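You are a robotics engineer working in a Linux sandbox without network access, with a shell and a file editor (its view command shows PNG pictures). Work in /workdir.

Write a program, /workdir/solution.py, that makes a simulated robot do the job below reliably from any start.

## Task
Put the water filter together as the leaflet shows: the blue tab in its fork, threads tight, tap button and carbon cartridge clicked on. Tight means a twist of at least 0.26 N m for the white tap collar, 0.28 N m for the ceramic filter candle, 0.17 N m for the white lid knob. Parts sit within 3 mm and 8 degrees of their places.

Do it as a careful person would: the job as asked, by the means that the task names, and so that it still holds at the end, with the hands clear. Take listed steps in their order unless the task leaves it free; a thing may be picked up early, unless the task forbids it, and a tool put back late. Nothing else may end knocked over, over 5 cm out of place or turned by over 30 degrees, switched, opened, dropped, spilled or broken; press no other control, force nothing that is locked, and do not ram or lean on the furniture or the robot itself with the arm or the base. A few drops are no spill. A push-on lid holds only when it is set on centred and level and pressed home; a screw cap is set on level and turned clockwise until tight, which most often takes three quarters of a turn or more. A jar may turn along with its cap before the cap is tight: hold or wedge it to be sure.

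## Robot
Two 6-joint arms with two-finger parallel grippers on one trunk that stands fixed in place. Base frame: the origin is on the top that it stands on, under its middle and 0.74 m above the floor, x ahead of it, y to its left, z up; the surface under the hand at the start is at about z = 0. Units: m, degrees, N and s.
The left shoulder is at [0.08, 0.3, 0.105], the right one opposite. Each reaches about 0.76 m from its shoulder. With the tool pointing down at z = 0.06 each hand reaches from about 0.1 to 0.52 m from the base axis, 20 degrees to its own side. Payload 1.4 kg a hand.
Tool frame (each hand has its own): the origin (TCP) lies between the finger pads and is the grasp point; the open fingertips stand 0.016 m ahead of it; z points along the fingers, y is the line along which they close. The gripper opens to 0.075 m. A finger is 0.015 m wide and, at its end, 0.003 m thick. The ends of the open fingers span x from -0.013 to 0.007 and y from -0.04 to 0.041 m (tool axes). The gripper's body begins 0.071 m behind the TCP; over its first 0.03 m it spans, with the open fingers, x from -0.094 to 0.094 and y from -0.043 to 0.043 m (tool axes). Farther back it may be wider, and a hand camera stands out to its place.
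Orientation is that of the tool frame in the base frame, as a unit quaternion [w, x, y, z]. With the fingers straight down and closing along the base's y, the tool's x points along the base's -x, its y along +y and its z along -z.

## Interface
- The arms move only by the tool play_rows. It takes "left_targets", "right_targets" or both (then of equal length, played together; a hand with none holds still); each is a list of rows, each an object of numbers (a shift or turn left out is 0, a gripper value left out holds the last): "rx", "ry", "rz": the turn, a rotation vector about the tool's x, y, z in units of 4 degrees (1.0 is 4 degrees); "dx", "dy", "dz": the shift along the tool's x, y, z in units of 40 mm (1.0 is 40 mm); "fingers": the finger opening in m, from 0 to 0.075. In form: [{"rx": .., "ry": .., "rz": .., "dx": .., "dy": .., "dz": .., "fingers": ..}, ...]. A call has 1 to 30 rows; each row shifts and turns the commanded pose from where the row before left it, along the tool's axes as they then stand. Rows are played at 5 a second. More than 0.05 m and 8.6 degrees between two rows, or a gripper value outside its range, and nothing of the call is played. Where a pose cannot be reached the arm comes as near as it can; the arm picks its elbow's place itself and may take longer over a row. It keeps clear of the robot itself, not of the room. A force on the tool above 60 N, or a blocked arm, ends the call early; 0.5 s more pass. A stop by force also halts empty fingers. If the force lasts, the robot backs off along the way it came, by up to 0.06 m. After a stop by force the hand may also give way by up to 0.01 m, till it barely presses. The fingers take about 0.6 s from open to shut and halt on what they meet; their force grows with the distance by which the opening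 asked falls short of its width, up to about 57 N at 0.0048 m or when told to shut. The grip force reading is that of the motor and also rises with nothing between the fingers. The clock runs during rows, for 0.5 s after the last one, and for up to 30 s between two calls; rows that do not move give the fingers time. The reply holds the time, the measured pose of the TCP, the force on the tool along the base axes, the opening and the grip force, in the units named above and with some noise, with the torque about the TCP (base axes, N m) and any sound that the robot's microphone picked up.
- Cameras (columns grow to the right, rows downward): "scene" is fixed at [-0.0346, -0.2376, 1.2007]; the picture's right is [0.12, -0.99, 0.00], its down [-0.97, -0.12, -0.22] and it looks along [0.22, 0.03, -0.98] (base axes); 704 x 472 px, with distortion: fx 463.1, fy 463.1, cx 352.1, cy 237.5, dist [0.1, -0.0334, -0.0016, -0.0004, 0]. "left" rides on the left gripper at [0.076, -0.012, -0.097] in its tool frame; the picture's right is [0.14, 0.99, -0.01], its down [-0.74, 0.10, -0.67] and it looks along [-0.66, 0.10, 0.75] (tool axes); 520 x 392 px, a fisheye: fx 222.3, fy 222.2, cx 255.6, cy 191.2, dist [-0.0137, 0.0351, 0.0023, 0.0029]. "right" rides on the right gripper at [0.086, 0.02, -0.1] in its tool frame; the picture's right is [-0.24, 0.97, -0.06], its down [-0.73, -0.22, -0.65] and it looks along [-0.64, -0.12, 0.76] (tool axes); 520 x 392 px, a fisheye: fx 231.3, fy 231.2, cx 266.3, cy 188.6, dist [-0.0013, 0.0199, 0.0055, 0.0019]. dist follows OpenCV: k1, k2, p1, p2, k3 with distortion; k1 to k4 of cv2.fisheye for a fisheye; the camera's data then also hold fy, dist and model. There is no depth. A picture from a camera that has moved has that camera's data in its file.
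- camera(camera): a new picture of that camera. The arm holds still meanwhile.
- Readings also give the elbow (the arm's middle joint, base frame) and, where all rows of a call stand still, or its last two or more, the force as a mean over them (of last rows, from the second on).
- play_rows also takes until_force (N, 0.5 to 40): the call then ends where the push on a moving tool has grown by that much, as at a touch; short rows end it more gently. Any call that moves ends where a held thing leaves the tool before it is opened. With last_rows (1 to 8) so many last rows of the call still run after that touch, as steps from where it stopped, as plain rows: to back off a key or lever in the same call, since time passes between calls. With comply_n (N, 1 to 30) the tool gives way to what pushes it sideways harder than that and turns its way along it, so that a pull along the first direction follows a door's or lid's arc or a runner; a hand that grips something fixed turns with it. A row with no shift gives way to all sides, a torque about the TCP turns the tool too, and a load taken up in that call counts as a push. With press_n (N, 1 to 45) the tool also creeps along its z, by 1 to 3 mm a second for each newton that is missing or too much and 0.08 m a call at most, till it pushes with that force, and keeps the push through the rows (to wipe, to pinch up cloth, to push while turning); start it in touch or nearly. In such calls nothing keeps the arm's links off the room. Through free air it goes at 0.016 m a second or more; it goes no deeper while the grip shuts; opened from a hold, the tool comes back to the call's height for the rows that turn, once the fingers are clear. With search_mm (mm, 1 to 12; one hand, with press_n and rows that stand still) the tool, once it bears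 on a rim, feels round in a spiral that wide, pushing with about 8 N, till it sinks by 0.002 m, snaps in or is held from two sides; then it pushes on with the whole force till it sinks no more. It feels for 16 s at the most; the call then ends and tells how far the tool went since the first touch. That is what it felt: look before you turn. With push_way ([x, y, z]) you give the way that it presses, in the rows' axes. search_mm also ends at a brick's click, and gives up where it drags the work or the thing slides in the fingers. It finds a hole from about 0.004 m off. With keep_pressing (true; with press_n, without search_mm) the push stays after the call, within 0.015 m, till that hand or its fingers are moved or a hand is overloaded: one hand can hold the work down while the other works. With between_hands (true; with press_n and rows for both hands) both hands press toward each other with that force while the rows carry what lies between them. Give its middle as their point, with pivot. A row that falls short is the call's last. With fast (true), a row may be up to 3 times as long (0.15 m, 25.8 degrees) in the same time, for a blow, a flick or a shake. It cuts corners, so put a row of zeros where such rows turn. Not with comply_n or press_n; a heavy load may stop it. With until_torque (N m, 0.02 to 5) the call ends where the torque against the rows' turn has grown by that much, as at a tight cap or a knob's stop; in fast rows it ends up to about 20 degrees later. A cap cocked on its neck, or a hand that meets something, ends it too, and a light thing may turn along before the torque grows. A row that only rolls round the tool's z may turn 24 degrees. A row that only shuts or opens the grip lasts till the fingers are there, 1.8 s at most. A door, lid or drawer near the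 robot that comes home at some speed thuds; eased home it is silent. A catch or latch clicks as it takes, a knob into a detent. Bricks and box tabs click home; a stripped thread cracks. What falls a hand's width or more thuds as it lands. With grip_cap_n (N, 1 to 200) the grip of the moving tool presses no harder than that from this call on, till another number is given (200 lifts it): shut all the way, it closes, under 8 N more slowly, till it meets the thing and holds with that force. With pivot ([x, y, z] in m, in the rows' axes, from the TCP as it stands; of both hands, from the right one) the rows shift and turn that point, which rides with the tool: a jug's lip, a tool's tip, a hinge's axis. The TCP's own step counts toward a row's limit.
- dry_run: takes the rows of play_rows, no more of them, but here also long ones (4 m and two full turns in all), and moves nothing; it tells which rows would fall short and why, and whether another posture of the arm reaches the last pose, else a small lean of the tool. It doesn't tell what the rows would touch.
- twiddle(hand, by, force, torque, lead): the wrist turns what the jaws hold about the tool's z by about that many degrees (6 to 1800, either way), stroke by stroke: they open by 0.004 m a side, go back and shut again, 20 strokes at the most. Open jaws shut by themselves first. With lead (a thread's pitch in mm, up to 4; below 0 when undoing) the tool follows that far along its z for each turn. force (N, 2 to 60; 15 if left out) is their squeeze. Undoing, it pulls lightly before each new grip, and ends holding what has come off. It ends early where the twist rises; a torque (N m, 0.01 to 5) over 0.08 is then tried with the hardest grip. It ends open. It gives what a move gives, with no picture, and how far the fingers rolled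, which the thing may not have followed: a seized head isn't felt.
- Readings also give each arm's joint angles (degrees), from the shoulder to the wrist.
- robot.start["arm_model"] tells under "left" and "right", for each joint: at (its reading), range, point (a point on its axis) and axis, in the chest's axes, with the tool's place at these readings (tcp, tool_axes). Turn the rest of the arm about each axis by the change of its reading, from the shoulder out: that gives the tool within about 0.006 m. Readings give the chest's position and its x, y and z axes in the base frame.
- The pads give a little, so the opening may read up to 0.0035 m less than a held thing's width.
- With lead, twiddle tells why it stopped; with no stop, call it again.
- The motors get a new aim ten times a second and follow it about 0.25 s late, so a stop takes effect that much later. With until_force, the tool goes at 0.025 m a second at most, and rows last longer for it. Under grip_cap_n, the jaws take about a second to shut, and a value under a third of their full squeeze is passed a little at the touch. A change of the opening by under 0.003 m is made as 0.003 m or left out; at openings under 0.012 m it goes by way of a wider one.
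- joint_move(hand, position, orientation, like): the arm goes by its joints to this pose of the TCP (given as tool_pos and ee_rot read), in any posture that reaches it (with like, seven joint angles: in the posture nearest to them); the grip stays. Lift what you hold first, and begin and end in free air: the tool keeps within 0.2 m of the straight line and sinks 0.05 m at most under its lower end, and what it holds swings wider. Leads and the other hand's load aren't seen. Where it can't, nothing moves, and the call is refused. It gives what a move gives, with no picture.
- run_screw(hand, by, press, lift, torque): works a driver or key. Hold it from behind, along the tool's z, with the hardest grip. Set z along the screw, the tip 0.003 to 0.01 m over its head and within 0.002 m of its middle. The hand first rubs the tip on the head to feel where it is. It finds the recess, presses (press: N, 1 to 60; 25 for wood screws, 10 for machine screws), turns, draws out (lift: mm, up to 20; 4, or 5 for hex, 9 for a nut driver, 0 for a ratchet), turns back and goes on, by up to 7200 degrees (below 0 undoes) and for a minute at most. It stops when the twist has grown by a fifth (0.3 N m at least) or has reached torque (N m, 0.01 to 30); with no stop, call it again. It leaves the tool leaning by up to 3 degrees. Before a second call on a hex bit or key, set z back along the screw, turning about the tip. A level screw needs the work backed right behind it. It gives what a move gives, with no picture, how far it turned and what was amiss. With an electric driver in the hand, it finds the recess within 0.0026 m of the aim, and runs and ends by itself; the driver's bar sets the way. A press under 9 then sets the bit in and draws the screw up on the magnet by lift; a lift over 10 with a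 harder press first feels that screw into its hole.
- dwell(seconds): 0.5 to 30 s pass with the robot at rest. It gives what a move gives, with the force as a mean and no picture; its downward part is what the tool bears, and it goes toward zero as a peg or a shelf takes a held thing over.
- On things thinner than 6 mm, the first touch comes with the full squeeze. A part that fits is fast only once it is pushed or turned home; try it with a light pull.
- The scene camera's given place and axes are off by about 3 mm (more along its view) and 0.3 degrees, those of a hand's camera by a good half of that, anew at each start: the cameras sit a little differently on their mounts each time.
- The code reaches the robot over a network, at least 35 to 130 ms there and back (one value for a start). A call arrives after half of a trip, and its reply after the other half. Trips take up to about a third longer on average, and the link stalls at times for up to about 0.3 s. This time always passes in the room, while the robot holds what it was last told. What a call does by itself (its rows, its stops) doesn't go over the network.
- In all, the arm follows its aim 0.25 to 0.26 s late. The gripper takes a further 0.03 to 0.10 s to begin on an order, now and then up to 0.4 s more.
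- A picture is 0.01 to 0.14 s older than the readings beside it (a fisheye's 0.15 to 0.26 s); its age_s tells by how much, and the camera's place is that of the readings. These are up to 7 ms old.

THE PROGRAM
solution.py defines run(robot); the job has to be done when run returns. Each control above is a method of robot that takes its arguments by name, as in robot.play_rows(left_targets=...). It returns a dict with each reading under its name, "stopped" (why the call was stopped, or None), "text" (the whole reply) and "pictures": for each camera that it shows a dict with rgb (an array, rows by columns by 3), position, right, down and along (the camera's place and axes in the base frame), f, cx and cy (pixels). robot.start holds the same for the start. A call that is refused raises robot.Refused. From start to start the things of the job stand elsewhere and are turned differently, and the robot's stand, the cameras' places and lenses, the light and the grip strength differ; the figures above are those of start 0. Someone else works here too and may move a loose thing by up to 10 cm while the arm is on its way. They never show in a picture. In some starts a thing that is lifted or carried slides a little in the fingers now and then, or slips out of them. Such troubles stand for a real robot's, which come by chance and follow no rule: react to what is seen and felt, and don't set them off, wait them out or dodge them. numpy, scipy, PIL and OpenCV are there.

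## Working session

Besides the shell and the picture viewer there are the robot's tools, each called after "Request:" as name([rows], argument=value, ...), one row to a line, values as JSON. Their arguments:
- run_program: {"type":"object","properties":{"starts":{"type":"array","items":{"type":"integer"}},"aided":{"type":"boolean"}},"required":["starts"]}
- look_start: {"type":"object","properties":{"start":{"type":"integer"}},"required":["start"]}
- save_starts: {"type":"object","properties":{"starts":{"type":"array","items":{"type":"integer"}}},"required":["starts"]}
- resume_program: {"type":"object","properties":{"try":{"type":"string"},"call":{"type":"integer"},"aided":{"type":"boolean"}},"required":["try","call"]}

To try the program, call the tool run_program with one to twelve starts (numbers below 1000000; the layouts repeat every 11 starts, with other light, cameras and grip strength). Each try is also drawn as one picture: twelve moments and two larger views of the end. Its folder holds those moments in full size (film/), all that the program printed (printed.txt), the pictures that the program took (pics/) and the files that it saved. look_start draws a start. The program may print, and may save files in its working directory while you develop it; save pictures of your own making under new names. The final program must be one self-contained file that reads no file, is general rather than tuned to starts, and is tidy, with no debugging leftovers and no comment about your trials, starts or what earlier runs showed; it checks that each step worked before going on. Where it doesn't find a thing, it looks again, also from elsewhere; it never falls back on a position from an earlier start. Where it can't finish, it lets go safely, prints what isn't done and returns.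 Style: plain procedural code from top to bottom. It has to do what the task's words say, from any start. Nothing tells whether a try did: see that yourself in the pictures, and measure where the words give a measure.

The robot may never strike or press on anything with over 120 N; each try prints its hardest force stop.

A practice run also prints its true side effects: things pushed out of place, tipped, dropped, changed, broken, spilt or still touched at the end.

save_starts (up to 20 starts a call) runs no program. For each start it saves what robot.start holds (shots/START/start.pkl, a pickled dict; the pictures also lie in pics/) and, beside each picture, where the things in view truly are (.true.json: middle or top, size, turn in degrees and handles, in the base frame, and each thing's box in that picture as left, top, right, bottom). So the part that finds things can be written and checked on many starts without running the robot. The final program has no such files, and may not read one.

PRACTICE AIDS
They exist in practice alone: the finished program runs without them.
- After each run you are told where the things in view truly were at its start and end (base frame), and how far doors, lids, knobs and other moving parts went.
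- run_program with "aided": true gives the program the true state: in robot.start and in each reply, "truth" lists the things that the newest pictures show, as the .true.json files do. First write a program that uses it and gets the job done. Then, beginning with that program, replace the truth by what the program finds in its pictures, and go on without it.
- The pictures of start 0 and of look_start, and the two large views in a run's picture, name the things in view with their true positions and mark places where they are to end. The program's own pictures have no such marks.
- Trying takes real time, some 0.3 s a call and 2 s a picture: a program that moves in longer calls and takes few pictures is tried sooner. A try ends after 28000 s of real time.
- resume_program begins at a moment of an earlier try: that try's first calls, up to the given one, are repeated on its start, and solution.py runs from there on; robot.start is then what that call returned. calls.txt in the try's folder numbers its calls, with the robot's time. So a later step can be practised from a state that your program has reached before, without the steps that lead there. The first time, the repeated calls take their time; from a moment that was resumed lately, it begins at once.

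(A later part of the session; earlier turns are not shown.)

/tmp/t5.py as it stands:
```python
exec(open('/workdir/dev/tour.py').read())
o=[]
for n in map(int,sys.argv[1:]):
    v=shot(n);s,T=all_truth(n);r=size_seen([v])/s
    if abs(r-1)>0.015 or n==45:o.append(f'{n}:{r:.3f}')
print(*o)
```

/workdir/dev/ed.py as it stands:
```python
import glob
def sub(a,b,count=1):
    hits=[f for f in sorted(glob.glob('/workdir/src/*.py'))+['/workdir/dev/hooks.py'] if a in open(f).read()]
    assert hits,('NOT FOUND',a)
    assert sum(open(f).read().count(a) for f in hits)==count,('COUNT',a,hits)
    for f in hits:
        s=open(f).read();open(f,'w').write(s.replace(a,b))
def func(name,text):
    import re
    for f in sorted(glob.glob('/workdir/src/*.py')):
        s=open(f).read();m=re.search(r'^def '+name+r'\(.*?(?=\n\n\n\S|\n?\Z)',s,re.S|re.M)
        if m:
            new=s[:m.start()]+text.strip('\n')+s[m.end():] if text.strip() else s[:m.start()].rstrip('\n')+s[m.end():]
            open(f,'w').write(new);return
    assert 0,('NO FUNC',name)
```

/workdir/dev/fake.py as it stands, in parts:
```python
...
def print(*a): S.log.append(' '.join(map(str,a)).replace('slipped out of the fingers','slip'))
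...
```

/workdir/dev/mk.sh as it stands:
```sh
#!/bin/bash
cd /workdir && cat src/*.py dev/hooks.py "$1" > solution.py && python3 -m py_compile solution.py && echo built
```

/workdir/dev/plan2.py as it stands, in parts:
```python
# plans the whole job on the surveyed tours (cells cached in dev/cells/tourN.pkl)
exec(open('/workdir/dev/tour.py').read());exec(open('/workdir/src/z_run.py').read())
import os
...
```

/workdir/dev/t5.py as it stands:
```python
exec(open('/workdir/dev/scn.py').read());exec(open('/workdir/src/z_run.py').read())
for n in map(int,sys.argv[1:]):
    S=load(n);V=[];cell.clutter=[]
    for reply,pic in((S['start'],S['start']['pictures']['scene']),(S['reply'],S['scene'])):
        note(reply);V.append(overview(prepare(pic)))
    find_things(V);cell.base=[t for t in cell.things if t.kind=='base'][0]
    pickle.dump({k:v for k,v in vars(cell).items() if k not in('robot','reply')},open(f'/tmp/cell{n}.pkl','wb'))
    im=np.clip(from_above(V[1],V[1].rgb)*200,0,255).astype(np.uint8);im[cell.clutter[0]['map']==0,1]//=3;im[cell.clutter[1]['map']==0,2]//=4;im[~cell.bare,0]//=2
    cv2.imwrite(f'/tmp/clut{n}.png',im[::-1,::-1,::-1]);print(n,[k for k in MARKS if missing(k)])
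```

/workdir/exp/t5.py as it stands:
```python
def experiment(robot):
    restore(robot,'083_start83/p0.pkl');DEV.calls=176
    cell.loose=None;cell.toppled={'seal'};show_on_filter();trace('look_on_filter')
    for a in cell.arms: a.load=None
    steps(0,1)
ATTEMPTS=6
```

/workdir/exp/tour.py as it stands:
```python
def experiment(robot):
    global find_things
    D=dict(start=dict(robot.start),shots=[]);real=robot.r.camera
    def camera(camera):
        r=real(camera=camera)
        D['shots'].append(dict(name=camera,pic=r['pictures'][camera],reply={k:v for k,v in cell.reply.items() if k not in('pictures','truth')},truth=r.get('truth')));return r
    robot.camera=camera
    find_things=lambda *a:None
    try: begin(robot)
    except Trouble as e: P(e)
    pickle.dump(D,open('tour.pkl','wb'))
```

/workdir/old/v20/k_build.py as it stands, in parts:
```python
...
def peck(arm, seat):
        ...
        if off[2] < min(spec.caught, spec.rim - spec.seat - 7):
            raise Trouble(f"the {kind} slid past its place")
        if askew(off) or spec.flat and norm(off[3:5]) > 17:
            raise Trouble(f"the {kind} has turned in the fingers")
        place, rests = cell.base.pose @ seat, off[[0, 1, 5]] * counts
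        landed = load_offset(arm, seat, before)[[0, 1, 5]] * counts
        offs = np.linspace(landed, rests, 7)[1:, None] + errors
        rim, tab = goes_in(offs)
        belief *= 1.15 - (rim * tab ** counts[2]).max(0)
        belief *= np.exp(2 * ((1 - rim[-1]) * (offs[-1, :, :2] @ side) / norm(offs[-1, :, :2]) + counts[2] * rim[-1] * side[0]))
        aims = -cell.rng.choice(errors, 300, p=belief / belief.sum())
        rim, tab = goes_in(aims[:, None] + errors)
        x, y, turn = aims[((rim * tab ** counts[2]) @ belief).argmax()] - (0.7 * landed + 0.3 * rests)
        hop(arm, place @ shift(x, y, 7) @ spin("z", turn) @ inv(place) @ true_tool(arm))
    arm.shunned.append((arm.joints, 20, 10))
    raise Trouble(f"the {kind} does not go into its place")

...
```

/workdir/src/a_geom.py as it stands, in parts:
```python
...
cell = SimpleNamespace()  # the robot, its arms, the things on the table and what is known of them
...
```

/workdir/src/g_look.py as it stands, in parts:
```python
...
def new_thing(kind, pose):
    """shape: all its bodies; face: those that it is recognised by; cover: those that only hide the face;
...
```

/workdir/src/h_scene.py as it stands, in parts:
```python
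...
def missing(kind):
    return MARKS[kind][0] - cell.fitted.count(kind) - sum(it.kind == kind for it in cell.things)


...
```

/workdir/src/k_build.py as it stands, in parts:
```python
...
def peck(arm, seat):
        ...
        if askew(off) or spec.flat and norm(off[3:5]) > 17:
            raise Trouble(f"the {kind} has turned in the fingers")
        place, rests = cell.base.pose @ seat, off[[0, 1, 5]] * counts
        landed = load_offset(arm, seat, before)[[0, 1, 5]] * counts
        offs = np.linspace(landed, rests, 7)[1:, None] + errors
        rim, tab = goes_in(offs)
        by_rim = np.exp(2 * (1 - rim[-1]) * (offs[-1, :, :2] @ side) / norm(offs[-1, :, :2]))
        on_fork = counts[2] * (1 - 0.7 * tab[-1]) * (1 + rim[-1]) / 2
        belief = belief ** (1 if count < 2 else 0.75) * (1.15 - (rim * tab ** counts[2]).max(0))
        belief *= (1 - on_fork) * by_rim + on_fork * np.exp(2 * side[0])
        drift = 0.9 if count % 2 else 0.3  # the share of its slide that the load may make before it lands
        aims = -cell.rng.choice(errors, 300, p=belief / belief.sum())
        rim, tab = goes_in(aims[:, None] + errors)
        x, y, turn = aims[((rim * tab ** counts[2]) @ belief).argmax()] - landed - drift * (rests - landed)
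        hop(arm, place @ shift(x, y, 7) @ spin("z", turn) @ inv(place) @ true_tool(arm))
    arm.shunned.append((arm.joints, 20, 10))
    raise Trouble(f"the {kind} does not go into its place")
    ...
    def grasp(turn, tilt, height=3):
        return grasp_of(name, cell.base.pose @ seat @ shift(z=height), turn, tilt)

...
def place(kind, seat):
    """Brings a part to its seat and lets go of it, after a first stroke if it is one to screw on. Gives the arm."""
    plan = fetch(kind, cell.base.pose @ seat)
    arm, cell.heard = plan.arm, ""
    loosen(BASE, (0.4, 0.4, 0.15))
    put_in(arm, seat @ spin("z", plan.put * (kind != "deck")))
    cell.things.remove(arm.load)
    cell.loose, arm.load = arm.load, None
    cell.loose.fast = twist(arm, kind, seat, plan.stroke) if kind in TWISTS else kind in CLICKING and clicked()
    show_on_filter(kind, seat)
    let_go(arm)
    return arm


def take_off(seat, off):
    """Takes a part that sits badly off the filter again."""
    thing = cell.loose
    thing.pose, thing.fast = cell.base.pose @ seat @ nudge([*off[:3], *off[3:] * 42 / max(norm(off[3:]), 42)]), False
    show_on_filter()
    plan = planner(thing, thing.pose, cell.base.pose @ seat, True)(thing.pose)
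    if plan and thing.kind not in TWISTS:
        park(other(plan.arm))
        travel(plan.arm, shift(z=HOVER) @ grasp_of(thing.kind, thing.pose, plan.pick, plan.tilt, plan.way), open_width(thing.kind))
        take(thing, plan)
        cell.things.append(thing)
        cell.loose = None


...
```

```bash
cd /workdir && sed -n 1,118p runs/085_start83/log.txt | cut -c1-200; grep -n -E "^ *50[2-6]" runs/085_start83/calls.txt | cut -c1-700
```

```text
[176|280] === STEP 0 ('seal', 0)
seal: no seal is to be seen
[261|372] survey -> view missing ['seal']
[261|372] best_hand fn (20 32 44 56 68) (0) 45 True -> (left 20 60.0 120.0)
[266|390] seat_check left seal [   0.  -124.1   71.5] -> [ -2.    2.3  13.  -15.2 -35.6   5. ]
[269|395] seat_check left seal [   0.  -124.1   71.5] -> [ -1.   -0.8  12.7 -28.1 -34.9   0.4]
[269|395] look_on_filter seal [   0.  -124.1   71.5] -> None
[269|395] best_hand fn (20 32 44 56 68) (0) 45 True -> (left 20 60.0 120.0)
[272|401] seat_check left seal [   0.  -124.1   71.5] -> [ -2.    2.7  13.  -15.6 -35.8   4.9]
[275|408] seat_check left seal [   0.  -124.1   71.5] -> [ -1.2  -0.7  12.8 -26.4 -33.5   0.6]
[275|408] best_hand fn (8 14 20 28) (-6 15 36) 36.9 True -> (left 28 90.0 90.0)
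[278|415] best_hand fn (8 14 20 28 36 44) (0 33) 25.6 False -> (left 20 20.0 0.0)
[282|420] seat_check left seal [   0.  -124.1   71.5] -> [ -1.5   1.6  13.4 -15.6 -35.6   4.9]
[282|420] best_hand fn (20 32 44 56 68) (0) 45 True -> (left 20 60.0 120.0)
[285|424] seat_check left seal [   0.  -124.1   71.5] -> [ -1.8   2.4  12.9 -15.4 -35.8   5. ]
[288|430] seat_check left seal [   0.  -124.1   71.5] -> [ -1.1  -0.9  12.5 -27.4 -33.4   0.2]
[295|444] grip left seal 0 -> None F[-0.3  0.5 -0. ] T[-0.03, 0.02, -0.03] o27.6 z94.1
[297|448] take_off [   0.  -124.1   71.5] [ -1.5   1.6  12.9 -15.6 -35.6   4.9] -> None
seal: the seal did not sit well
[305|461] survey -> view missing []
[305|461] look_on_filter seal [   0.  -124.1   71.5] -> None
[305|461] look_on_filter seal [   0.  -124.1   71.5] -> None
[308|468] check_hold view -> fit(0.75 v1.5 l0) slid [-0.3  0.5  1.1  0.1  0.3  0. ]
[310|476] lower left [139.3   2.   -1.3] -> 16.5 F[-0.5  2.1  5.5] T[0.03, -0.02, -0.01] o27.6 z15.2
[313|479] set_down left [140.    0.   -0.9] -70.0 -> None
[313|479] next_carry seal [231.   26.3  68.3] -> (seal[141.   2.  -1.] plan(left w0 t20 -70>0 sFalse m33) None)
[318|483] examine view seal[140.   3.  -1.] [139.7   2.6  -1.1] 5 -> fit(0.94 v0.0 l0)
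[319|483] go_above seal[140.   3.  -1.] plan(left w0 t20 -70>0 sFalse m33) -> True
[322|490] lower left [138.9   5.   10. ] 3 -> 5.9 F[-0.1 -0.5  4.5] T[0.07, -0.05, 0.07] o44.8 z16.0
[323|494] grip left seal 0 -> None F[ 0.1 -0.5  2.9] T[0.0, 0.06, -0.01] o15.2 z15.9
[327|497] check_hold view -> fit(0.75 v0.6 l1) slid [-0.2  0.  -0.4  0.4 -0.  -0. ]
[327|497] off_seat view [   0.  -124.1   71.5] -> [ 1.3  4.2 30.4  0.9 -0.6  0.2]
[329|499] check_hold view -> fit(0.72 v0.6 l2) slid [-0.4  0.  -0.1  0.3  1.4 -0. ]
[329|499] off_seat view [   0.  -124.1   71.5] -> [-2.9 -2.6 25.  -0.5  1.8  0.1]
[331|502] check_hold view -> fit(0.70 v0.8 l1) slid [-0.5  0.1 -0.1  0.5  1.5 -0. ]
[331|502] off_seat view [   0.  -124.1   71.5] -> [ 0.2 -1.3 20.8  0.1  0.3  0.1]
[333|504] check_hold view -> fit(0.70 v0.6 l1) slid [-0.5  0.1 -0.   0.2  1.3 -0. ]
[333|504] off_seat view [   0.  -124.1   71.5] -> [-1.2 -0.1 22.  -0.1 -0.2  0.1]
[336|512] lower left [230.1  28.6  85.3] 2 -> 18.5 F[ 0.2 -0.5  3.5] T[0.04, 0.0, -0.01] o15.2 z103.8
[339|517] KEPT p0.pkl
[339|517] best_hand fn (8 14 20 28) (-6 15 36) 36.9 True -> (left 28 90.0 90.0)
[342|521] best_hand fn (8 14 20 28 36 44) (0 33) 25.6 False -> (left 20 20.0 0.0)
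[346|526] seat_check left seal [   0.  -124.1   71.5] -> [ 1.6 -3.3 12.  51.1 16.8 -4.9]
[346|526] best_hand fn (20 32 44 56 68) (0) 45 True -> (left 20 60.0 120.0)
[349|531] seat_check left seal [   0.  -124.1   71.5] -> [ 1.5 -2.4 11.4 50.7 -1.3  3.4]
[352|537] seat_check left seal [   0.  -124.1   71.5] -> [ 1.6 -3.9 12.5 50.9 17.3 -4.7]
[359|556] grip right seal 0 -> None F[0.3 0.8 0.1] T[-0.06, 0.0, -0.03] o27.6 z90.3
[361|560] take_off [   0.  -124.1   71.5] [ 1.6 -3.3 12.  50.9 16.8 -4.7] -> None
seal: the seal did not sit well
[369|573] survey -> view missing []
[369|573] look_on_filter seal [   0.  -124.1   71.5] -> None
[369|573] look_on_filter seal [   0.  -124.1   71.5] -> None
[372|581] check_hold view -> fit(0.70 v3.9 l9) slid [ 0.9 -0.2  0.7 -0.9 -8.8 -0.1]
[376|590] lower right [140.2  -0.8  -2.3] -> 17.7 F[-0.6 -1.7  5.3] T[-0.02, -0.12, -0.03] o27.6 z15.4
[379|593] set_down right [140.    0.   -1.1] 100.0 -> None
[379|593] next_carry seal [230.4  25.8  68.2] -> (seal[140.   1.  -1.] plan(left w0 t20 -70>0 sFalse m33) None)
[384|606] examine view seal[137.   0.  -1.] [137.3   0.4  -1.2] 5 -> fit(0.94 v0.0 l0)
[385|606] go_above seal[137.   0.  -1.] plan(left w0 t20 -70>0 sFalse m33) -> True
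[387|611] lower left [136.5   2.8   9.9] 3 -> 6.1 F[ 0.2 -0.1  4.9] T[0.06, -0.11, -0.02] o45.2 z16.0
[389|616] grip left seal 0 -> None F[-0.1 -0.2  0.5] T[-0.03, 0.0, -0.03] o14.8 z16.4
[393|620] check_hold view -> fit(0.74 v0.5 l0) slid [-0.2  0.2 -0.2  0.2  0.3  0. ]
[393|620] off_seat view [   0.  -124.1   71.5] -> [ 0.3 -1.9 34.2  0.1  0.1  0.3]
[395|622] check_hold view -> fit(0.68 v0.7 l2) slid [-0.4  0.1  0.1 -0.   1.5  0. ]
[395|622] off_seat view [   0.  -124.1   71.5] -> [-1.   0.6 24.1 -0.1  1.5 -0.3]
[397|624] check_hold view -> fit(0.62 v0.8 l0) slid [-0.5  0.   0.2  0.1  1.6 -0. ]
[397|624] off_seat view [   0.  -124.1   71.5] -> [-0.9 -0.1 19.8  0.3 -0.  -0.1]
[399|626] check_hold view -> fit(0.66 v0.5 l1) slid [-0.4  0.  -0.   0.2  0.9 -0. ]
[399|626] off_seat view [   0.  -124.1   71.5] -> [ 1.   0.2 22.1  0.  -0.5  0.3]
[401|632] lower left [230.7  28.2  85.8] 2 -> 17.6 F[-0.1 -0.1  2.7] T[0.02, -0.01, 0.02] o14.8 z103.3
[404|636] KEPT p0.pkl
[404|636] best_hand fn (8 14 20 28) (-6 15 36) 36.9 True -> (left 28 90.0 90.0)
[407|640] best_hand fn (8 14 20 28 36 44) (0 33) 25.6 False -> (left 20 20.0 0.0)
[411|645] seat_check left seal [   0.  -124.1   71.5] -> [ 2.2 -3.3 12.1 49.3 28.2 -0.1]
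[411|645] best_hand fn (20 32 44 56 68) (0) 45 True -> (left 20 60.0 120.0)
[414|650] seat_check left seal [   0.  -124.1   71.5] -> [ 2.3 -3.4 12.2 49.2 29.   0.2]
[417|656] seat_check left seal [   0.  -124.1   71.5] -> [ 2.5 -4.  12.3 48.8 28.5  0.1]
[424|673] grip right seal 0 -> None F[ 0.2 -0.5 -0.1] T[0.0, 0.01, -0.03] o27.6 z90.6
[426|677] take_off [   0.  -124.1   71.5] [ 2.3 -3.4 12.2 49.2 28.5  0.1] -> None
seal: the seal did not sit well
[434|690] survey -> view missing []
[434|690] look_on_filter seal [   0.  -124.1   71.5] -> None
[434|690] look_on_filter seal [   0.  -124.1   71.5] -> None
[438|699] check_hold view -> fit(0.72 v5.6 l13) slid [  1.7  -0.2   1.9  -0.3 -12.4  -0. ]
[442|709] lower right [140.   -0.7  -3.6] -> 18.4 F[-0.5 -0.9  5. ] T[-0.01, -0.05, 0.03] o27.6 z14.8
[445|711] set_down right [140.    0.   -1.2] 100.0 -> None
[445|711] next_carry seal [229.7  25.9  68.1] -> (seal[141.   1.  -1.] plan(left w0 t20 -70>0 sFalse m33) None)
[450|725] examine view seal[138.   1.  -1.] [138.    1.4  -1.3] 5 -> fit(0.93 v0.0 l0)
[453|727] go_above seal[138.   1.  -1.] plan(left w0 t20 -70>0 sFalse m33) -> True
[456|733] lower left [137.1   3.7   9.7] 3 -> 6.1 F[-0.2 -0.5  5.1] T[0.09, -0.11, 0.03] o45.2 z15.9
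[457|736] grip left seal 0 -> None F[-0.1  0.1  6.6] T[0.07, 0.07, -0.01] o21.2 z15.6
[458|736]   >> stopped in row 3 (left hand): the held thing left the tool; the commanded pose is now the measured one
seal: the seal slipped out of the fingers
[467|751] survey -> view missing ['seal']
[467|751] best_hand fn (20 32 44 56 68) (0) 45 True -> (left 20 60.0 120.0)
[472|761] seat_check left seal [   0.  -124.1   71.5] -> None
[475|767] seat_check left seal [   0.  -124.1   71.5] -> None
[475|767] look_on_filter seal [   0.  -124.1   71.5] -> None
[478|771] look_at [140.   12.   -1.4] -> view
[478|771] examine view seal [140.   12.   -1.4] 11 -> fit(0.95 v0.9 l0)
[481|774] look_at [138.3   2.7  -1.4] -> view
[481|774] examine view seal [138.3   2.7  -1.4] 5 -> fit(0.96 v0.3 l0)
[481|774] search seal view -> None [('seal[137.   2.  -1.]', 0)] true [(array([140.,   3.,   1.]), 0, -60.0, [-0.001, 0.004])]
[481|774] look_on_filter seal [   0.  -124.1   71.5] -> None
[481|774] next_carry seal [231.1  26.9  68. ] -> (seal[137.   2.  -1.] plan(left w0 t20 -70>0 sFalse m33) None)
[484|780] examine view seal[137.   1.  -1.] [137.3   1.4  -1.4] 5 -> fit(0.94 v0.0 l0)
[485|780] go_above seal[137.   1.  -1.] plan(left w0 t20 -70>0 sFalse m33) -> True
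[488|787] lower left [136.4   3.8   9.7] 3 -> 6.2 F[-1.   0.   4.6] T[0.08, -0.09, 0.04] o45.2 z15.9
[490|792] grip left seal 0 -> None F[-0.1  0.1 -0.1] T[0.0, -0.01, 0.0] o14.8 z16.3
[494|795] check_hold view -> fit(0.73 v0.5 l1) slid [-0.3  0.2  0.1 -0.1  0.6  0. ]
[494|795] off_seat view [   0.  -124.1   71.5] -> [-2.6  0.4 33.4 -0.1  0.5  0.3]
[496|797] check_hold view -> fit(0.71 v0.6 l1) slid [-0.4  0.   0.2 -0.1  1.3  0. ]
[496|797] off_seat view [   0.  -124.1   71.5] -> [-0.1 -2.2 24.3  0.1  0.9 -0. ]
[498|799] check_hold view -> fit(0.66 v0.9 l0) slid [-0.5 -0.   0.4 -0.1  1.6  0. ]
[498|799] off_seat view [   0.  -124.1   71.5] -> [ 1.   2.4 20.6 -0.1  0.2 -0.2]
[500|802] check_hold view -> fit(0.69 v0.6 l0) slid [-0.3  0.1  0.2  0.1  1.3  0. ]
[500|802] off_seat view [   0.  -124.1   71.5] -> [ 0.9  0.5 21.7  0.4 -0.1  0. ]
[502|807] lower left [230.2  29.1  85.5] 2 -> 17.8 F[-0.4  0.1  3. ] T[-0.02, -0.03, 0.01] o14.8 z103.3
[504|809]   >> stopped in row 1 (left hand): the force on the tool passed its limit at 60 N (the readings are from after the stop); the commanded pose is now the measured one
502:502 806.8 s play_rows
503:503 809.0 s play_rows
504:504 809.6 s play_rows
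505:505 810.8 s play_rows
506:506 811.0 s dry_run
```

```bash
cd /workdir && grep -n "def new_thing" -A8 src/*.py && sed -n 50,75p src/i_plan.py && python3 - <<'E'
exec(open('/workdir/dev/ed.py').read())
sub("belief = belief ** (1 if count < 2 else 0.75) * (1.15 - (rim * tab ** counts[2]).max(0))","belief *= 1.15 - (rim * tab ** counts[2]).max(0)")
E
grep -n "belief" src/k_build.py
```

```text
src/g_look.py:145:def new_thing(kind, pose):
src/g_look.py-146-    """shape: all its bodies; face: those that it is recognised by; cover: those that only hide the face;
src/g_look.py-147-    hold: its pose in the tool's axes while held; home: its pose on the table when it was picked up;
src/g_look.py-148-    faint: it shows badly from above its grasp."""
src/g_look.py-149-    cell.count += 1
src/g_look.py-150-    return SimpleNamespace(number=cell.count, kind=kind, shape=SHAPES[kind], face=SHAPES[kind], cover=[], pose=pose,
src/g_look.py-151-                           hold=np.eye(4), grasped=np.eye(4), home=None, stopovers=0, fast=False, faint=False)
src/g_look.py-152-
src/g_look.py-153-


def merits(arm, tools, lifts, opening, around, place=None):
    """How good each tool pose is, reached from so far above; -inf where it does not do.
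    From up there, the hand's camera should see the place."""
    joints = np.array([joints_for(arm, shift(z=lift) @ tools) for lift in lifts])
    margin = np.minimum(joint_margin(joints).min(0), off_foot(arm, tools) / 3 + 4)
    able, gap = margin > 2, np.full(margin.shape, ROOM)
    around = around + placed(ELBOW_ROOM, links(other(arm), joints_of(other(arm), parked(other(arm))))[0])
    for level in joints:
        if able.any():
            gap[able] = np.minimum(gap[able], clearance(arm, level[able], opening, around))
            able &= gap > 1.5
    merit = np.minimum(gap, 12) + 0.6 * np.minimum(margin, 14) - 0.025 * norm(joints[0, ..., 4:] - (90, 0))
    for posture, within, cost in arm.shunned:
        merit -= np.where(np.abs(joints - posture).max(-1).min(0) < within, cost, 0)
    if place is not None and able.any():
        cameras = (tools[able] @ arm.mount)[:, :3, 3] + lifts[-1] * UP
        opaque = [dict(body, clear=False) for body in around]  # glass dims what lies behind it
        merit[able] -= 8 * sum(hidden(opaque, cameras, place + corner, 999) for corner in circle(10, 8, 3))
    return np.where(able, merit, -np.inf)


def stroke_merits(merit):
    """For each turn (last axis), how good the clockwise stroke that begins there is, and how far it can go."""
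    following = np.minimum.accumulate([np.roll(merit, k, -1) for k in range(13)])
66:    belief = np.ones(len(errors))
86:        belief *= 1.15 - (rim * tab ** counts[2]).max(0)
87:        belief *= (1 - on_fork) * by_rim + on_fork * np.exp(2 * side[0])
89:        aims = -cell.rng.choice(errors, 300, p=belief / belief.sum())
91:        x, y, turn = aims[((rim * tab ** counts[2]) @ belief).argmax()] - landed - drift * (rests - landed)
```

```bash
cd /workdir && python3 - <<'E'
exec(open('/workdir/dev/ed.py').read())
sub('''    faint: it shows badly from above its grasp."""''','''    faint: it shows badly from above its grasp; brought: the arm that set it on the filter, and its posture then."""''')
sub('''                           hold=np.eye(4), grasped=np.eye(4), home=None, stopovers=0, fast=False, faint=False)''',
    '''                           hold=np.eye(4), grasped=np.eye(4), home=None, brought=None, stopovers=0, fast=False, faint=False)''')
sub('''    cell.loose, arm.load = arm.load, None
    cell.loose.fast =''','''    cell.loose, arm.load = arm.load, None
    cell.loose.brought = arm, arm.joints
    cell.loose.fast =''')
sub('''    """Takes a part that sits badly off the filter again."""
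    thing = cell.loose
''','''    """Takes a part that sits badly off the filter again, to be brought in another posture."""
    thing = cell.loose
    if thing.brought:
        arm, posture = thing.brought
        arm.shunned.append((posture, 20, 10))
''')
E
sed -i 's/^ATTEMPTS=6/ATTEMPTS=5/' exp/t5.py; dev/mk.sh exp/t5.py
```

```text
built
```

Request:
resume_program(try="083_start83", call=176, aided=true)

```text
start 83: the program ran to its end; ended at 577 s after 200 calls; force stops 0; side effects: none; picture: runs/086_start83/film.png
truly, at the start (base frame, m): filter base middle [0.341, -0.016, 0.061], turned -78.0 degrees; red tap seal middle [0.172, -0.004, 0.001], turned -61.0 degrees; tap spindle middle [0.271, 0.136, 0.028], turned -157.0 degrees; mineral stone cartridge middle [0.338, 0.214, 0.018], turned -98.0 degrees; candle deck middle [0.508, 0.499, 0.021], turned -87.0 degrees; black rubber washer middle [0.202, 0.152, 0.001], turned -155.0 degrees; blue mesh sleeve middle [0.308, 0.333, 0.032], turned -130.0 degrees; black rubber washer middle [0.263, -0.179, 0.001], turned 176.0 degrees; blue mesh sleeve middle [0.369, -0.424, 0.032], turned 19.0 degrees; black rubber washer middle [0.207, -0.149, 0.001], turned -65.0 degrees; blue mesh sleeve middle [0.205, -0.398, 0.032], turned 137.0 degrees; clear upper tank middle [0.486, 0.231, 0.055], turned 175.0 degrees; blue filter lid middle [0.454, -0.236, 0.022], turned -30.0 degrees; white tap collar middle [0.354, 0.283, 0.009], turned -110.0 degrees; blue tap button middle [0.152, 0.076, 0.008], turned -144.0 degrees; black carbon cartridge middle [0.146, 0.404, 0.013], turned -171.0 degrees
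truly, at the end (base frame, m): filter base middle [0.326, 0.047, 0.061], turned -74.0 degrees; red tap seal middle [0.232, 0.026, 0.073], turned -147.0 degrees; tap spindle middle [0.271, 0.136, 0.028], turned -157.0 degrees; mineral stone cartridge middle [0.338, 0.214, 0.018], turned -98.0 degrees; candle deck middle [0.508, 0.499, 0.021], turned -87.0 degrees; black rubber washer middle [0.202, 0.152, 0.001], turned -155.0 degrees; blue mesh sleeve middle [0.308, 0.333, 0.032], turned -130.0 degrees; black rubber washer middle [0.263, -0.179, 0.001], turned 176.0 degrees; blue mesh sleeve middle [0.369, -0.424, 0.032], turned 19.0 degrees; black rubber washer middle [0.207, -0.149, 0.001], turned -65.0 degrees; blue mesh sleeve middle [0.205, -0.398, 0.032], turned 137.0 degrees; clear upper tank middle [0.486, 0.231, 0.055], turned 175.0 degrees; blue filter lid middle [0.454, -0.236, 0.022], turned -30.0 degrees; white tap collar middle [0.354, 0.283, 0.009], turned -110.0 degrees; blue tap button middle [0.152, 0.076, 0.008], turned -144.0 degrees; ceramic filter candle middle [0.501, -0.052, 0.017], turned -142.0 degrees
```

```bash
cd /workdir && cp old/plain_a.py solution.py; grep -E "seal:|next_carry|seat_check|>>|KEPT|real" runs/086_start83/log.txt | cut -c1-170
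```

```text
seal: no seal is to be seen
[266|389] seat_check left seal [   0.  -124.1   71.5] -> [ -2.    2.6  12.9 -15.2 -35.7   5. ]
[269|395] seat_check left seal [   0.  -124.1   71.5] -> [ -1.1  -0.7  12.8 -27.4 -33.1   0.1]
[272|401] seat_check left seal [   0.  -124.1   71.5] -> [ -2.    2.6  13.  -15.5 -35.7   4.9]
[275|407] seat_check left seal [   0.  -124.1   71.5] -> [ -1.1  -0.7  12.8 -26.8 -34.    0.6]
[282|418] seat_check left seal [   0.  -124.1   71.5] -> [ -1.3   1.5  12.9  -0.3 -39.3  -0.1]
[285|423] seat_check left seal [   0.  -124.1   71.5] -> [ -2.    2.3  12.9 -15.2 -35.9   5.1]
[288|429] seat_check left seal [   0.  -124.1   71.5] -> [ -1.   -0.8  12.7 -27.7 -33.3   0.1]
seal: the seal did not sit well
[311|475] next_carry seal [230.6  26.   68.4] -> (seal[142.   3.  -1.] plan(left w0 t20 -70>0 sFalse m33) None)
[334|508] KEPT p0.pkl
[376|577] seat_check left seal [   0.  -124.1   71.5] -> [ 0.2  0.2  0.4  0.3 -0.5  0. ]
[376|577] KEPT s1.pkl
real 273 MB 364 cpu 35 {'play_rows': [75, 115, 223], 'dry_run': [43, 15, 0], 'camera': [46, 31, 0], 'play_rows+load': [14, 34, 35], 'dry_run+load': [4, 1, 0], 'play_rows+
```

```bash
cd /workdir && cmp solution.py old/plain_a.py && echo "solution = plain_a"; cat src/*.py > old/plain_b.py && python3 -m py_compile old/plain_b.py && echo compiled; python3 -m pyflakes old/plain_b.py 2>&1 | head; python3 - <<'E'
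import ast,builtins,symtable
src=open('/workdir/old/plain_b.py').read()
top=symtable.symtable(src,'s','exec')
defined={s.get_name() for s in top.get_symbols() if s.is_assigned() or s.is_imported() or s.is_namespace()}
used=set()
def walk(t):
    for s in t.get_symbols():
        if s.is_referenced() and (s.is_global() or t is top):
            used.add(s.get_name())
    for c in t.get_children(): walk(c)
walk(top)
print('undefined',used-defined-set(dir(builtins)))
print('unused',defined-used)
print('longest line',max(map(len,src.splitlines())))
E
grep -n -i -E "open\(|truth|pickle|start [0-9]|trial|TODO|debug" old/plain_b.py; diff old/plain_a.py old/plain_b.py
```

```text
solution = plain_a
compiled
python3.13: No module named pyflakes
undefined set()
unused {'run'}
longest line 138
1016c1016,1017
<     hold: its pose in the tool's axes while held; faint: it shows badly from above its grasp."""
---
>     hold: its pose in the tool's axes while held; home: its pose on the table when it was picked up;
>     faint: it shows badly from above its grasp; brought: the arm that set it on the filter, and its posture then."""
1019c1020
<                            hold=np.eye(4), grasped=np.eye(4), stopovers=0, fast=False, faint=False)
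---
>                            hold=np.eye(4), grasped=np.eye(4), home=None, brought=None, stopovers=0, fast=False, faint=False)
1627,1628c1628,1629
<     """The best way to drag a small part into the open with shut fingers on its top: the arm, the tool's pose
<     against the part's place, and the shift; or None."""
---
>     """The best way to drag a part into the open with shut fingers on its top, a wide one near its leading edge:
>     the arm, the tool's pose against the part's place, and the shift; or None."""
1630c1631,1633
<     hands = np.concatenate([tool_at((points[:, 2].max() - place[2] - 3) * UP, TURNS[::2], tilt) @ spin("z", roll) @ shift(-4, 0, -16)
---
>     wide = thing.kind in WIDE
>     top = 18 * cell.size if wide else points[:, 2].max() - place[2]
>     hands = np.concatenate([tool_at((top - 3) * UP, TURNS[::2], tilt) @ spin("z", roll) @ shift(-4, 0, -16)
1635c1638,1639
<         nearer = -0.1 * max(norm(place + way - arm.foot[:3, 3]) for arm in cell.arms)
---
>         reaches = [norm(place + way - arm.foot[:3, 3]) for arm in cell.arms]
>         nearer = -0.1 * max(reaches) - max(min(reaches) - 540, 0)
1639a1644
>         tools = shift(*1.2 * cell.size * way * wide) @ hands
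1641,1643c1646,1648
<             merit = np.min([merits(arm, shift(*place + share * way) @ hands, (2, 20), 0, around) for share in (0, 0.5, 1)], 0)
<             merit += 0.15 * room(way) - 8 * hands[:, 2, 2]
<             found.append((merit.max(), arm, hands[merit.argmax()], way))
---
>             merit = np.min([merits(arm, shift(*place + share * way) @ tools, (2, 20), 0, around) for share in (0, 0.5, 1)], 0)
>             merit += 0.15 * room(way) - 8 * tools[:, 2, 2]
>             found.append((merit.max(), arm, tools[merit.argmax()], way))
1645c1650
<     return best if merit > -np.inf and thing.shape[0]["high"][0] < 60 else None
---
>     return best if merit > -np.inf and thing.kind != "tank" else None
1886a1892,1895
>     if thing is cell.loose:  # it may stick on the filter, and gentle fingers are slow to shut
>         play(arm, [row()] * 10)
>     else:
>         thing.home = thing.pose
1931c1940
<     """Drags a part out of a corner, if the fingertips get there."""
---
>     """Drags a part out of a corner or into reach, if the fingertips get there."""
1944c1953,1954
<         play(arm, rows_through(arm, path), press_n=2, push_way=push_way(arm))
---
>         wide = thing.kind in WIDE
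>         play(arm, [row()] * 6 * wide + rows_through(arm, path), press_n=8 if wide else 2, push_way=push_way(arm))
2031c2041
<     for _ in range(16):
---
>     for count in range(16):
2047a2058,2059
>         by_rim = np.exp(2 * (1 - rim[-1]) * (offs[-1, :, :2] @ side) / norm(offs[-1, :, :2]))
>         on_fork = counts[2] * (1 - 0.7 * tab[-1]) * (1 + rim[-1]) / 2
2049c2061,2062
<         belief *= np.exp(2 * ((1 - rim[-1]) * (offs[-1, :, :2] @ side) / norm(offs[-1, :, :2]) + counts[2] * rim[-1] * side[0]))
---
>         belief *= (1 - on_fork) * by_rim + on_fork * np.exp(2 * side[0])
>         drift = 0.9 if count % 2 else 0.3  # the share of its slide that the load may make before it lands
2052c2065
<         x, y, turn = aims[((rim * tab ** counts[2]) @ belief).argmax()] - (0.7 * landed + 0.3 * rests)
---
>         x, y, turn = aims[((rim * tab ** counts[2]) @ belief).argmax()] - landed - drift * (rests - landed)
2311a2325
>     cell.loose.brought = arm, arm.joints
2319c2333
<     """Takes a part that sits badly off the filter again."""
---
>     """Takes a part that sits badly off the filter again, to be brought in another posture."""
2320a2335,2337
>     if thing.brought:
>         arm, posture = thing.brought
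>         arm.shunned.append((posture, 20, 10))
2355c2372
< ATTEMPTS = 8
---
> ATTEMPTS = 12
2372c2389,2390
<     """Sets the load down on the bare table; if it has slid too far for that, with the hand as it was at the grasp."""
---
>     """Sets the load down on the bare table, or back where it came from.
>     If it has slid too far for that, the hand goes there as it was at the grasp."""
2374c2392,2394
<     turns = np.zeros(1) if lies(thing.pose) or thing.kind == "deck" else TURNS
---
>     turns, poses = np.zeros(1) if lies(thing.pose) or thing.kind == "deck" else TURNS, list(free_places(thing))
>     if thing.home is not None and distances(obstacles(), apply(thing.home, skin(thing.shape))).min() > -2:
>         poses += [thing.home] * bool(lies(thing.home) == lies(thing.pose))
2376c2396
<         for pose in free_places(thing):
---
>         for pose in poses:
2378c2398
<             if merit.max() > 8:
---
>             if merit.max() > (0 if pose is thing.home else 8):
2392,2398c2412,2424
< def find_again(kinds):
<     """Looks over the table, and searches for a part of each of these kinds if one is missing."""
<     scene = survey()
<     for kind in kinds:
<         if cell.base and missing(kind):
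<             search(kind, scene)
<             cell.mistaken, cell.toppled = [], cell.toppled - {kind}
---
> def seek(kind, scene):
>     """Searches for a part of this kind, if one is missing after the survey with this scene view."""
>     if cell.base and missing(kind):
>         search(kind, scene)
>         cell.mistaken, cell.toppled = [], cell.toppled - {kind}
> 
> 
> def look_on_filter(kind, seat):
>     """Looks whether a part that is missing has stayed behind on its seat."""
>     if cell.base and missing(kind):
>         cell.loose = new_thing(kind, None)
>         cell.loose = None if inspect(kind, seat) is None else cell.loose
>         show_on_filter(cell.loose and kind, seat)
2401c2427
< def recover(kind):
---
> def recover(kind, seat):
2404c2430,2435
<     find_again([kind] * (not cell.loose))
---
>     scene = survey()
>     if not cell.loose and PARTS[kind].flat:
>         look_on_filter(kind, seat)
>     if not cell.loose:
>         seek(kind, scene)
>         look_on_filter(kind, seat)
2416c2447
<                 recover(kind)
---
>                 recover(kind, seat)
2420c2451
<                 find_again([kind])
---
>                 seek(kind, survey())
```

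```bash
cd /workdir && grep -n "^def missing" -A8 src/*.py; grep -n "^def best_hand" -A24 src/*.py; grep -n "^def travel" -A32 src/*.py; cat src/i_search.py
```

```text
src/h_scene.py:229:def missing(kind):
src/h_scene.py-230-    return MARKS[kind][0] - cell.fitted.count(kind) - sum(it.kind == kind for it in cell.things)
src/h_scene.py-231-
src/h_scene.py-232-
src/h_scene.py-233-def believed(kind, found):
src/h_scene.py-234-    """The poses of those candidates that may be further things of this kind, the likeliest first."""
src/h_scene.py-235-    edges, colours = MARKS[kind][1:3]
src/h_scene.py-236-    for score, colour, pose in sorted(found, key=lambda each: (edges - each[0]) * (each[1] - colours)):
src/h_scene.py-237-        place = place_of(kind, pose)
src/i_plan.py:239:def best_hand(tools, tilts, lifts, opening, strokes):
src/i_plan.py-240-    """The best arm, tilt and turn for work at the tool poses tools(turn, tilt), and how far it can turn from there."""
src/i_plan.py-241-    found, around = [], obstacles(cell.base) + placed(cell.built, cell.base.pose)
src/i_plan.py-242-    for arm in cell.arms:
src/i_plan.py-243-        near = norm(true_tool(arm)[:3, 3] - tools(0, tilts[0])[:3, 3]) < 120
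src/i_plan.py-244-        merit = merits(arm, np.array([tools(TURNS, tilt) for tilt in tilts]), lifts, opening, around)
src/i_plan.py-245-        merit, stroke = stroke_merits(merit) if strokes else (merit, np.zeros(merit.shape))
src/i_plan.py-246-        merit += 5 * near - 0.1 * np.abs(np.array(tilts) - 20)[:, None]
src/i_plan.py-247-        i, j = np.unravel_index(merit.argmax(), merit.shape)
src/i_plan.py-248-        found.append((merit[i, j], arm, tilts[i], TURNS[j], stroke[i, j]))
src/i_plan.py-249-    best = max(found, key=lambda each: each[0])
src/i_plan.py-250-    if best[0] == -np.inf:
src/i_plan.py-251-        raise Trouble("no hand gets there")
src/i_plan.py-252-    return best[1:]
src/i_plan.py-253-
src/i_plan.py-254-
src/i_plan.py-255-def seat_of(kind, stud=0):
src/i_plan.py-256-    """Where a part belongs, in the base's axes."""
src/i_plan.py-257-    if kind in ("seal", "spindle", "collar", "button"):
src/i_plan.py-258-        return shift(0, TAP_Y, PARTS[kind].seat)
src/i_plan.py-259-    if kind in ("washer", "candle", "sleeve"):
src/i_plan.py-260-        return shift(*cell.studs[stud], PARTS[kind].seat)
src/i_plan.py-261-    return shift(z=PARTS[kind].seat)
src/f_motion.py:224:def travel(arm, goal, opening=None):
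src/f_motion.py-225-    """Takes the tool through free air to the goal pose; an empty hand takes on this opening half way."""
src/f_motion.py-226-    joints = joints_for(arm, goal)
src/f_motion.py-227-    if joint_margin(joints) < 0:
src/f_motion.py-228-        raise Trouble(f"the {arm.name} arm does not reach there")
src/f_motion.py-229-    for _ in range(5):
src/f_motion.py-230-        halves = way_to(arm, joints, arm.opening if opening is None else opening)
src/f_motion.py-231-        if not barred(arm, np.concatenate(halves)):
src/f_motion.py-232-            break
src/f_motion.py-233-    else:
src/f_motion.py-234-        raise Trouble(f"the robot is in its {arm.name} arm's way")
src/f_motion.py-235-    rows = rows_through(arm, np.concatenate(halves), brisk=True)
src/f_motion.py-236-    if opening is not None:
src/f_motion.py-237-        rows.insert(len(rows_through(arm, halves[0], brisk=True)) - 1, row(fingers=opening))
src/f_motion.py-238-    if play(arm, rows + [row()] * 2) or norm(true_tool(arm)[:3, 3] - goal[:3, 3]) > 30:
src/f_motion.py-239-        raise Trouble(f"the {arm.name} arm was stopped on its way")
src/f_motion.py-240-
src/f_motion.py-241-
src/f_motion.py-242-def barred(arm, way):
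src/f_motion.py-243-    """Asks the robot whether its own body bars the way through these joint readings, and bears that in mind."""
src/f_motion.py-244-    way = way[::-(len(way) // 30 + 1)][::-1]
src/f_motion.py-245-    with suppress(cell.robot.Refused):
src/f_motion.py-246-        answer = cell.robot.dry_run(**{arm.name + "_targets": rows_through(arm, way, pace=99)})["text"]
src/f_motion.py-247-        if short := re.search(r"fall short: row (\d+)", answer):
src/f_motion.py-248-            arm.shunned.append((way[int(short[1]) - 1], 7, np.inf))
src/f_motion.py-249-            return True
src/f_motion.py-250-    return False
src/f_motion.py-251-
src/f_motion.py-252-
src/f_motion.py-253-def tool_at(point, heading, tilt):
src/f_motion.py-254-    """The tool pose at a point, with level jaws; the fingers lean from straight down toward the heading."""
src/f_motion.py-255-    return shift(*point) @ spin("z", heading) @ spin("y", -tilt) @ DOWN
src/f_motion.py-256-


# ---------------------------------------------------------------- searching for a part that has gone astray

def grounded(places):
    """The places at the height where a thing would come to rest: on the table or on a wide part."""
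    heights = np.full(places.shape[:-1], cell.errors[TABLE])
    for body in sum((placed(thing.shape, thing.pose) for thing in standing()), []):
        if "corners" in body and body["high"][0] > 60 and not body["clear"]:
            size, top = size_of(body["pose"]), body["corners"][:body["corners"][:, 0].argmax() + 1]
            radii = norm(places[..., :2] - body["pose"][:2, 3]) / size
            level = body["pose"][2, 3] + size * np.interp(np.maximum(radii, 35), top[:, 0], top[:, 1])
            heights = np.where(radii < 82, np.maximum(heights, level), heights)
    return places * (1, 1, 0) + heights[..., None] * UP


def novelty(view):
    """For each pixel of a scene view, how much it speaks for a stray part: most where something new shows,
    less where the first view was hidden, little where this one is."""
    first = cell.first_view
    small = sum((placed(thing.shape, thing.pose) for thing in standing() if thing.shape[0]["high"][0] < 60), [])
    vacated = ndimage.binary_dilation(view.valid > first.valid, iterations=3)
    comparable = (view.unhidden & first.unhidden > 0) & (view.valid == first.valid) & ~vacated
    new = changed(view) & comparable & ~silhouette(view, placed(cell.built[:1] + cell.built[2:], cell.base.pose))
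    cases = [silhouette(view, small), new & ndimage.binary_dilation(view.busy, iterations=2), view.busy & vacated & (view.valid > 0),
             new | view.busy | (view.valid == 0)]
    return np.select(cases, np.float32([0, 1, 0.6, 0.1]))


def likely_places(view, signs):
    """The places where a stray part may be; first those with the most signs of it, and near the last part seen."""
    places = grounded(MAP[::2, ::2].reshape(-1, 3))
    pixels = to_pixels(view, apply(inv(view.pose), places + 6 * UP)).reshape(-1, len(MAP[0, ::2]), 2)
    chance = sample(ndimage.gaussian_filter(signs, 4), pixels).ravel()
    able = (chance > 0.05) & (distances(STAND + cell.clutter[1:], places + 6 * UP) > 5) & (places[:, 0] > 0)
    merit = np.where(able, 900 * np.minimum(chance, 0.4 + 0.3 * chance) - norm(places - cell.last_seen), -np.inf)
    found = []
    while merit.max() > -np.inf and len(found) < 70:
        found.append(places[merit.argmax()])
        merit[norm(places - found[-1]) < 40] = -np.inf
    return np.array(found)


def look_at(place):
    """A view of the place from the hand that gets a good one, or None."""
    tools = np.concatenate([tool_at(place, TURNS[::2], tilt) @ shift(z=-back) for tilt in (-20, 0, 20, 40) for back in (70, 130, 220)])
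    around, found = obstacles(), []
    for arm in cell.arms:
        cameras = (tools @ arm.mount)[:, :3, 3]
        merit = merits(arm, tools, (0,), 75, around, place) - 0.04 * norm((cameras - place) * (2, 2, 1)) - 100 * bool(arm.load)
        found.append((merit.max(), arm, tools[merit.argmax()]))
    merit, arm, tool = max(found, key=lambda each: each[0])
    with suppress(Trouble):
        if merit > -10:
            park(other(arm))
            travel(arm, tool, 75)
            return snap(arm)


def examine(view, thing, place, doubt):
    """The best fit of the thing near the place, whichever way it rests there; or None.
    A fit counts less if it lies far off or is mostly hidden."""
    screen, fits = screen_for(view, thing), []
    for angle in LEANS.get(thing.kind, (0,)):
        turnable = angle % 180 or thing.kind == "deck"
        for turn in range(0, 360, 20 if turnable else 360):
            pose = resting(thing.kind, place, turn, angle)
            slopes = slopes_of(lambda v: offset_of(inv(pose) @ resting(thing.kind, place + (*v[:2], 0), turn + v[2], angle)), np.zeros(3))
            found = fit(view, thing.shape, pose, slopes * (doubt, doubt, 7 if turnable else 0.01), screen)
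            showing, whole = (len(visible_edges(view, thing.shape, found.pose, before)[0]) for before in (screen, []))
            found.score = found.score * min(2 * showing / whole, 1) - 0.007 * found.values @ found.values
            fits += [found] if coloured(view, thing.kind, found.pose, screen) else []
    return max(fits, key=lambda found: found.score, default=None)


def search(kind, scene):
    """Looks for a part of this kind with the hands' cameras, at the places that the scene view leaves in doubt."""
    thing, signs, most = new_thing(kind, None), novelty(scene), LEAST + 0.08
    places = likely_places(scene, signs)

    def merit(found):
        if not (found and apart(kind, found.pose)):
            return 0
        return found.score + 0.2 * sample(signs, to_pixels(scene, apply(inv(scene.pose) @ found.pose, skin(thing.shape)))[None]).mean()

    for _ in range(12):
        if most > GOOD or not len(places):
            break
        view, near = look_at(places[0]), norm(places - places[0]) < 75
        for place in places[near] if view else ():
            if most < GOOD and merit(found := examine(view, thing, place, 11)) > most - 0.05:
                place = grounded(place_of(kind, found.pose))
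                if merit(found := (nearer := look_at(place)) and examine(nearer, thing, place, 5)) > most:
                    thing.pose, most = found.pose, merit(found)
        places = places[~near]
    if thing.pose is not None:
        cell.things.append(thing)
        under = distances(placed(thing.shape, thing.pose), MAP + place_of(kind, thing.pose) * UP + 3 * UP) < 14
        cell.clutter[0] = heap((cell.clutter[0]["map"] == 0) & ~under, 45)
```

```bash
cd /workdir && grep -n "def look_on_filter" -A3 src/z_run.py && python3 - <<'E'
exec(open('/workdir/dev/ed.py').read())
if 'not any(arm.load for arm in cell.arms):\n        cell.loose = new_thing' not in open('/workdir/src/z_run.py').read():
    sub('''    if cell.base and missing(kind):
        cell.loose = new_thing(kind, None)''','''    if cell.base and missing(kind) and not any(arm.load for arm in cell.arms):
        cell.loose = new_thing(kind, None)''')
E
cat src/*.py > old/plain_b.py && python3 -m py_compile old/plain_b.py && python3 -c "
import runpy; m=runpy.run_path('old/plain_b.py'); print(len(m['STEPS']), 'steps')" && grep -n "def look_on_filter" -A7 old/plain_b.py; ls runs | tail -3
```

```text
52:def look_on_filter(kind, seat):
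53-    """Looks whether a part that is missing has stayed behind on its seat."""
54-    if cell.base and missing(kind):
55-        cell.loose = new_thing(kind, None)
19 steps
2419:def look_on_filter(kind, seat):
2420-    """Looks whether a part that is missing has stayed behind on its seat."""
2421-    if cell.base and missing(kind) and not any(arm.load for arm in cell.arms):
2422-        cell.loose = new_thing(kind, None)
2423-        cell.loose = None if inspect(kind, seat) is None else cell.loose
2424-        show_on_filter(cell.loose and kind, seat)
2425-
2426-
084_start90
085_start83
086_start83
```

```bash
cd /workdir && cp old/plain_b.py solution.py && cmp solution.py old/plain_b.py
```

```text
(no output)
```

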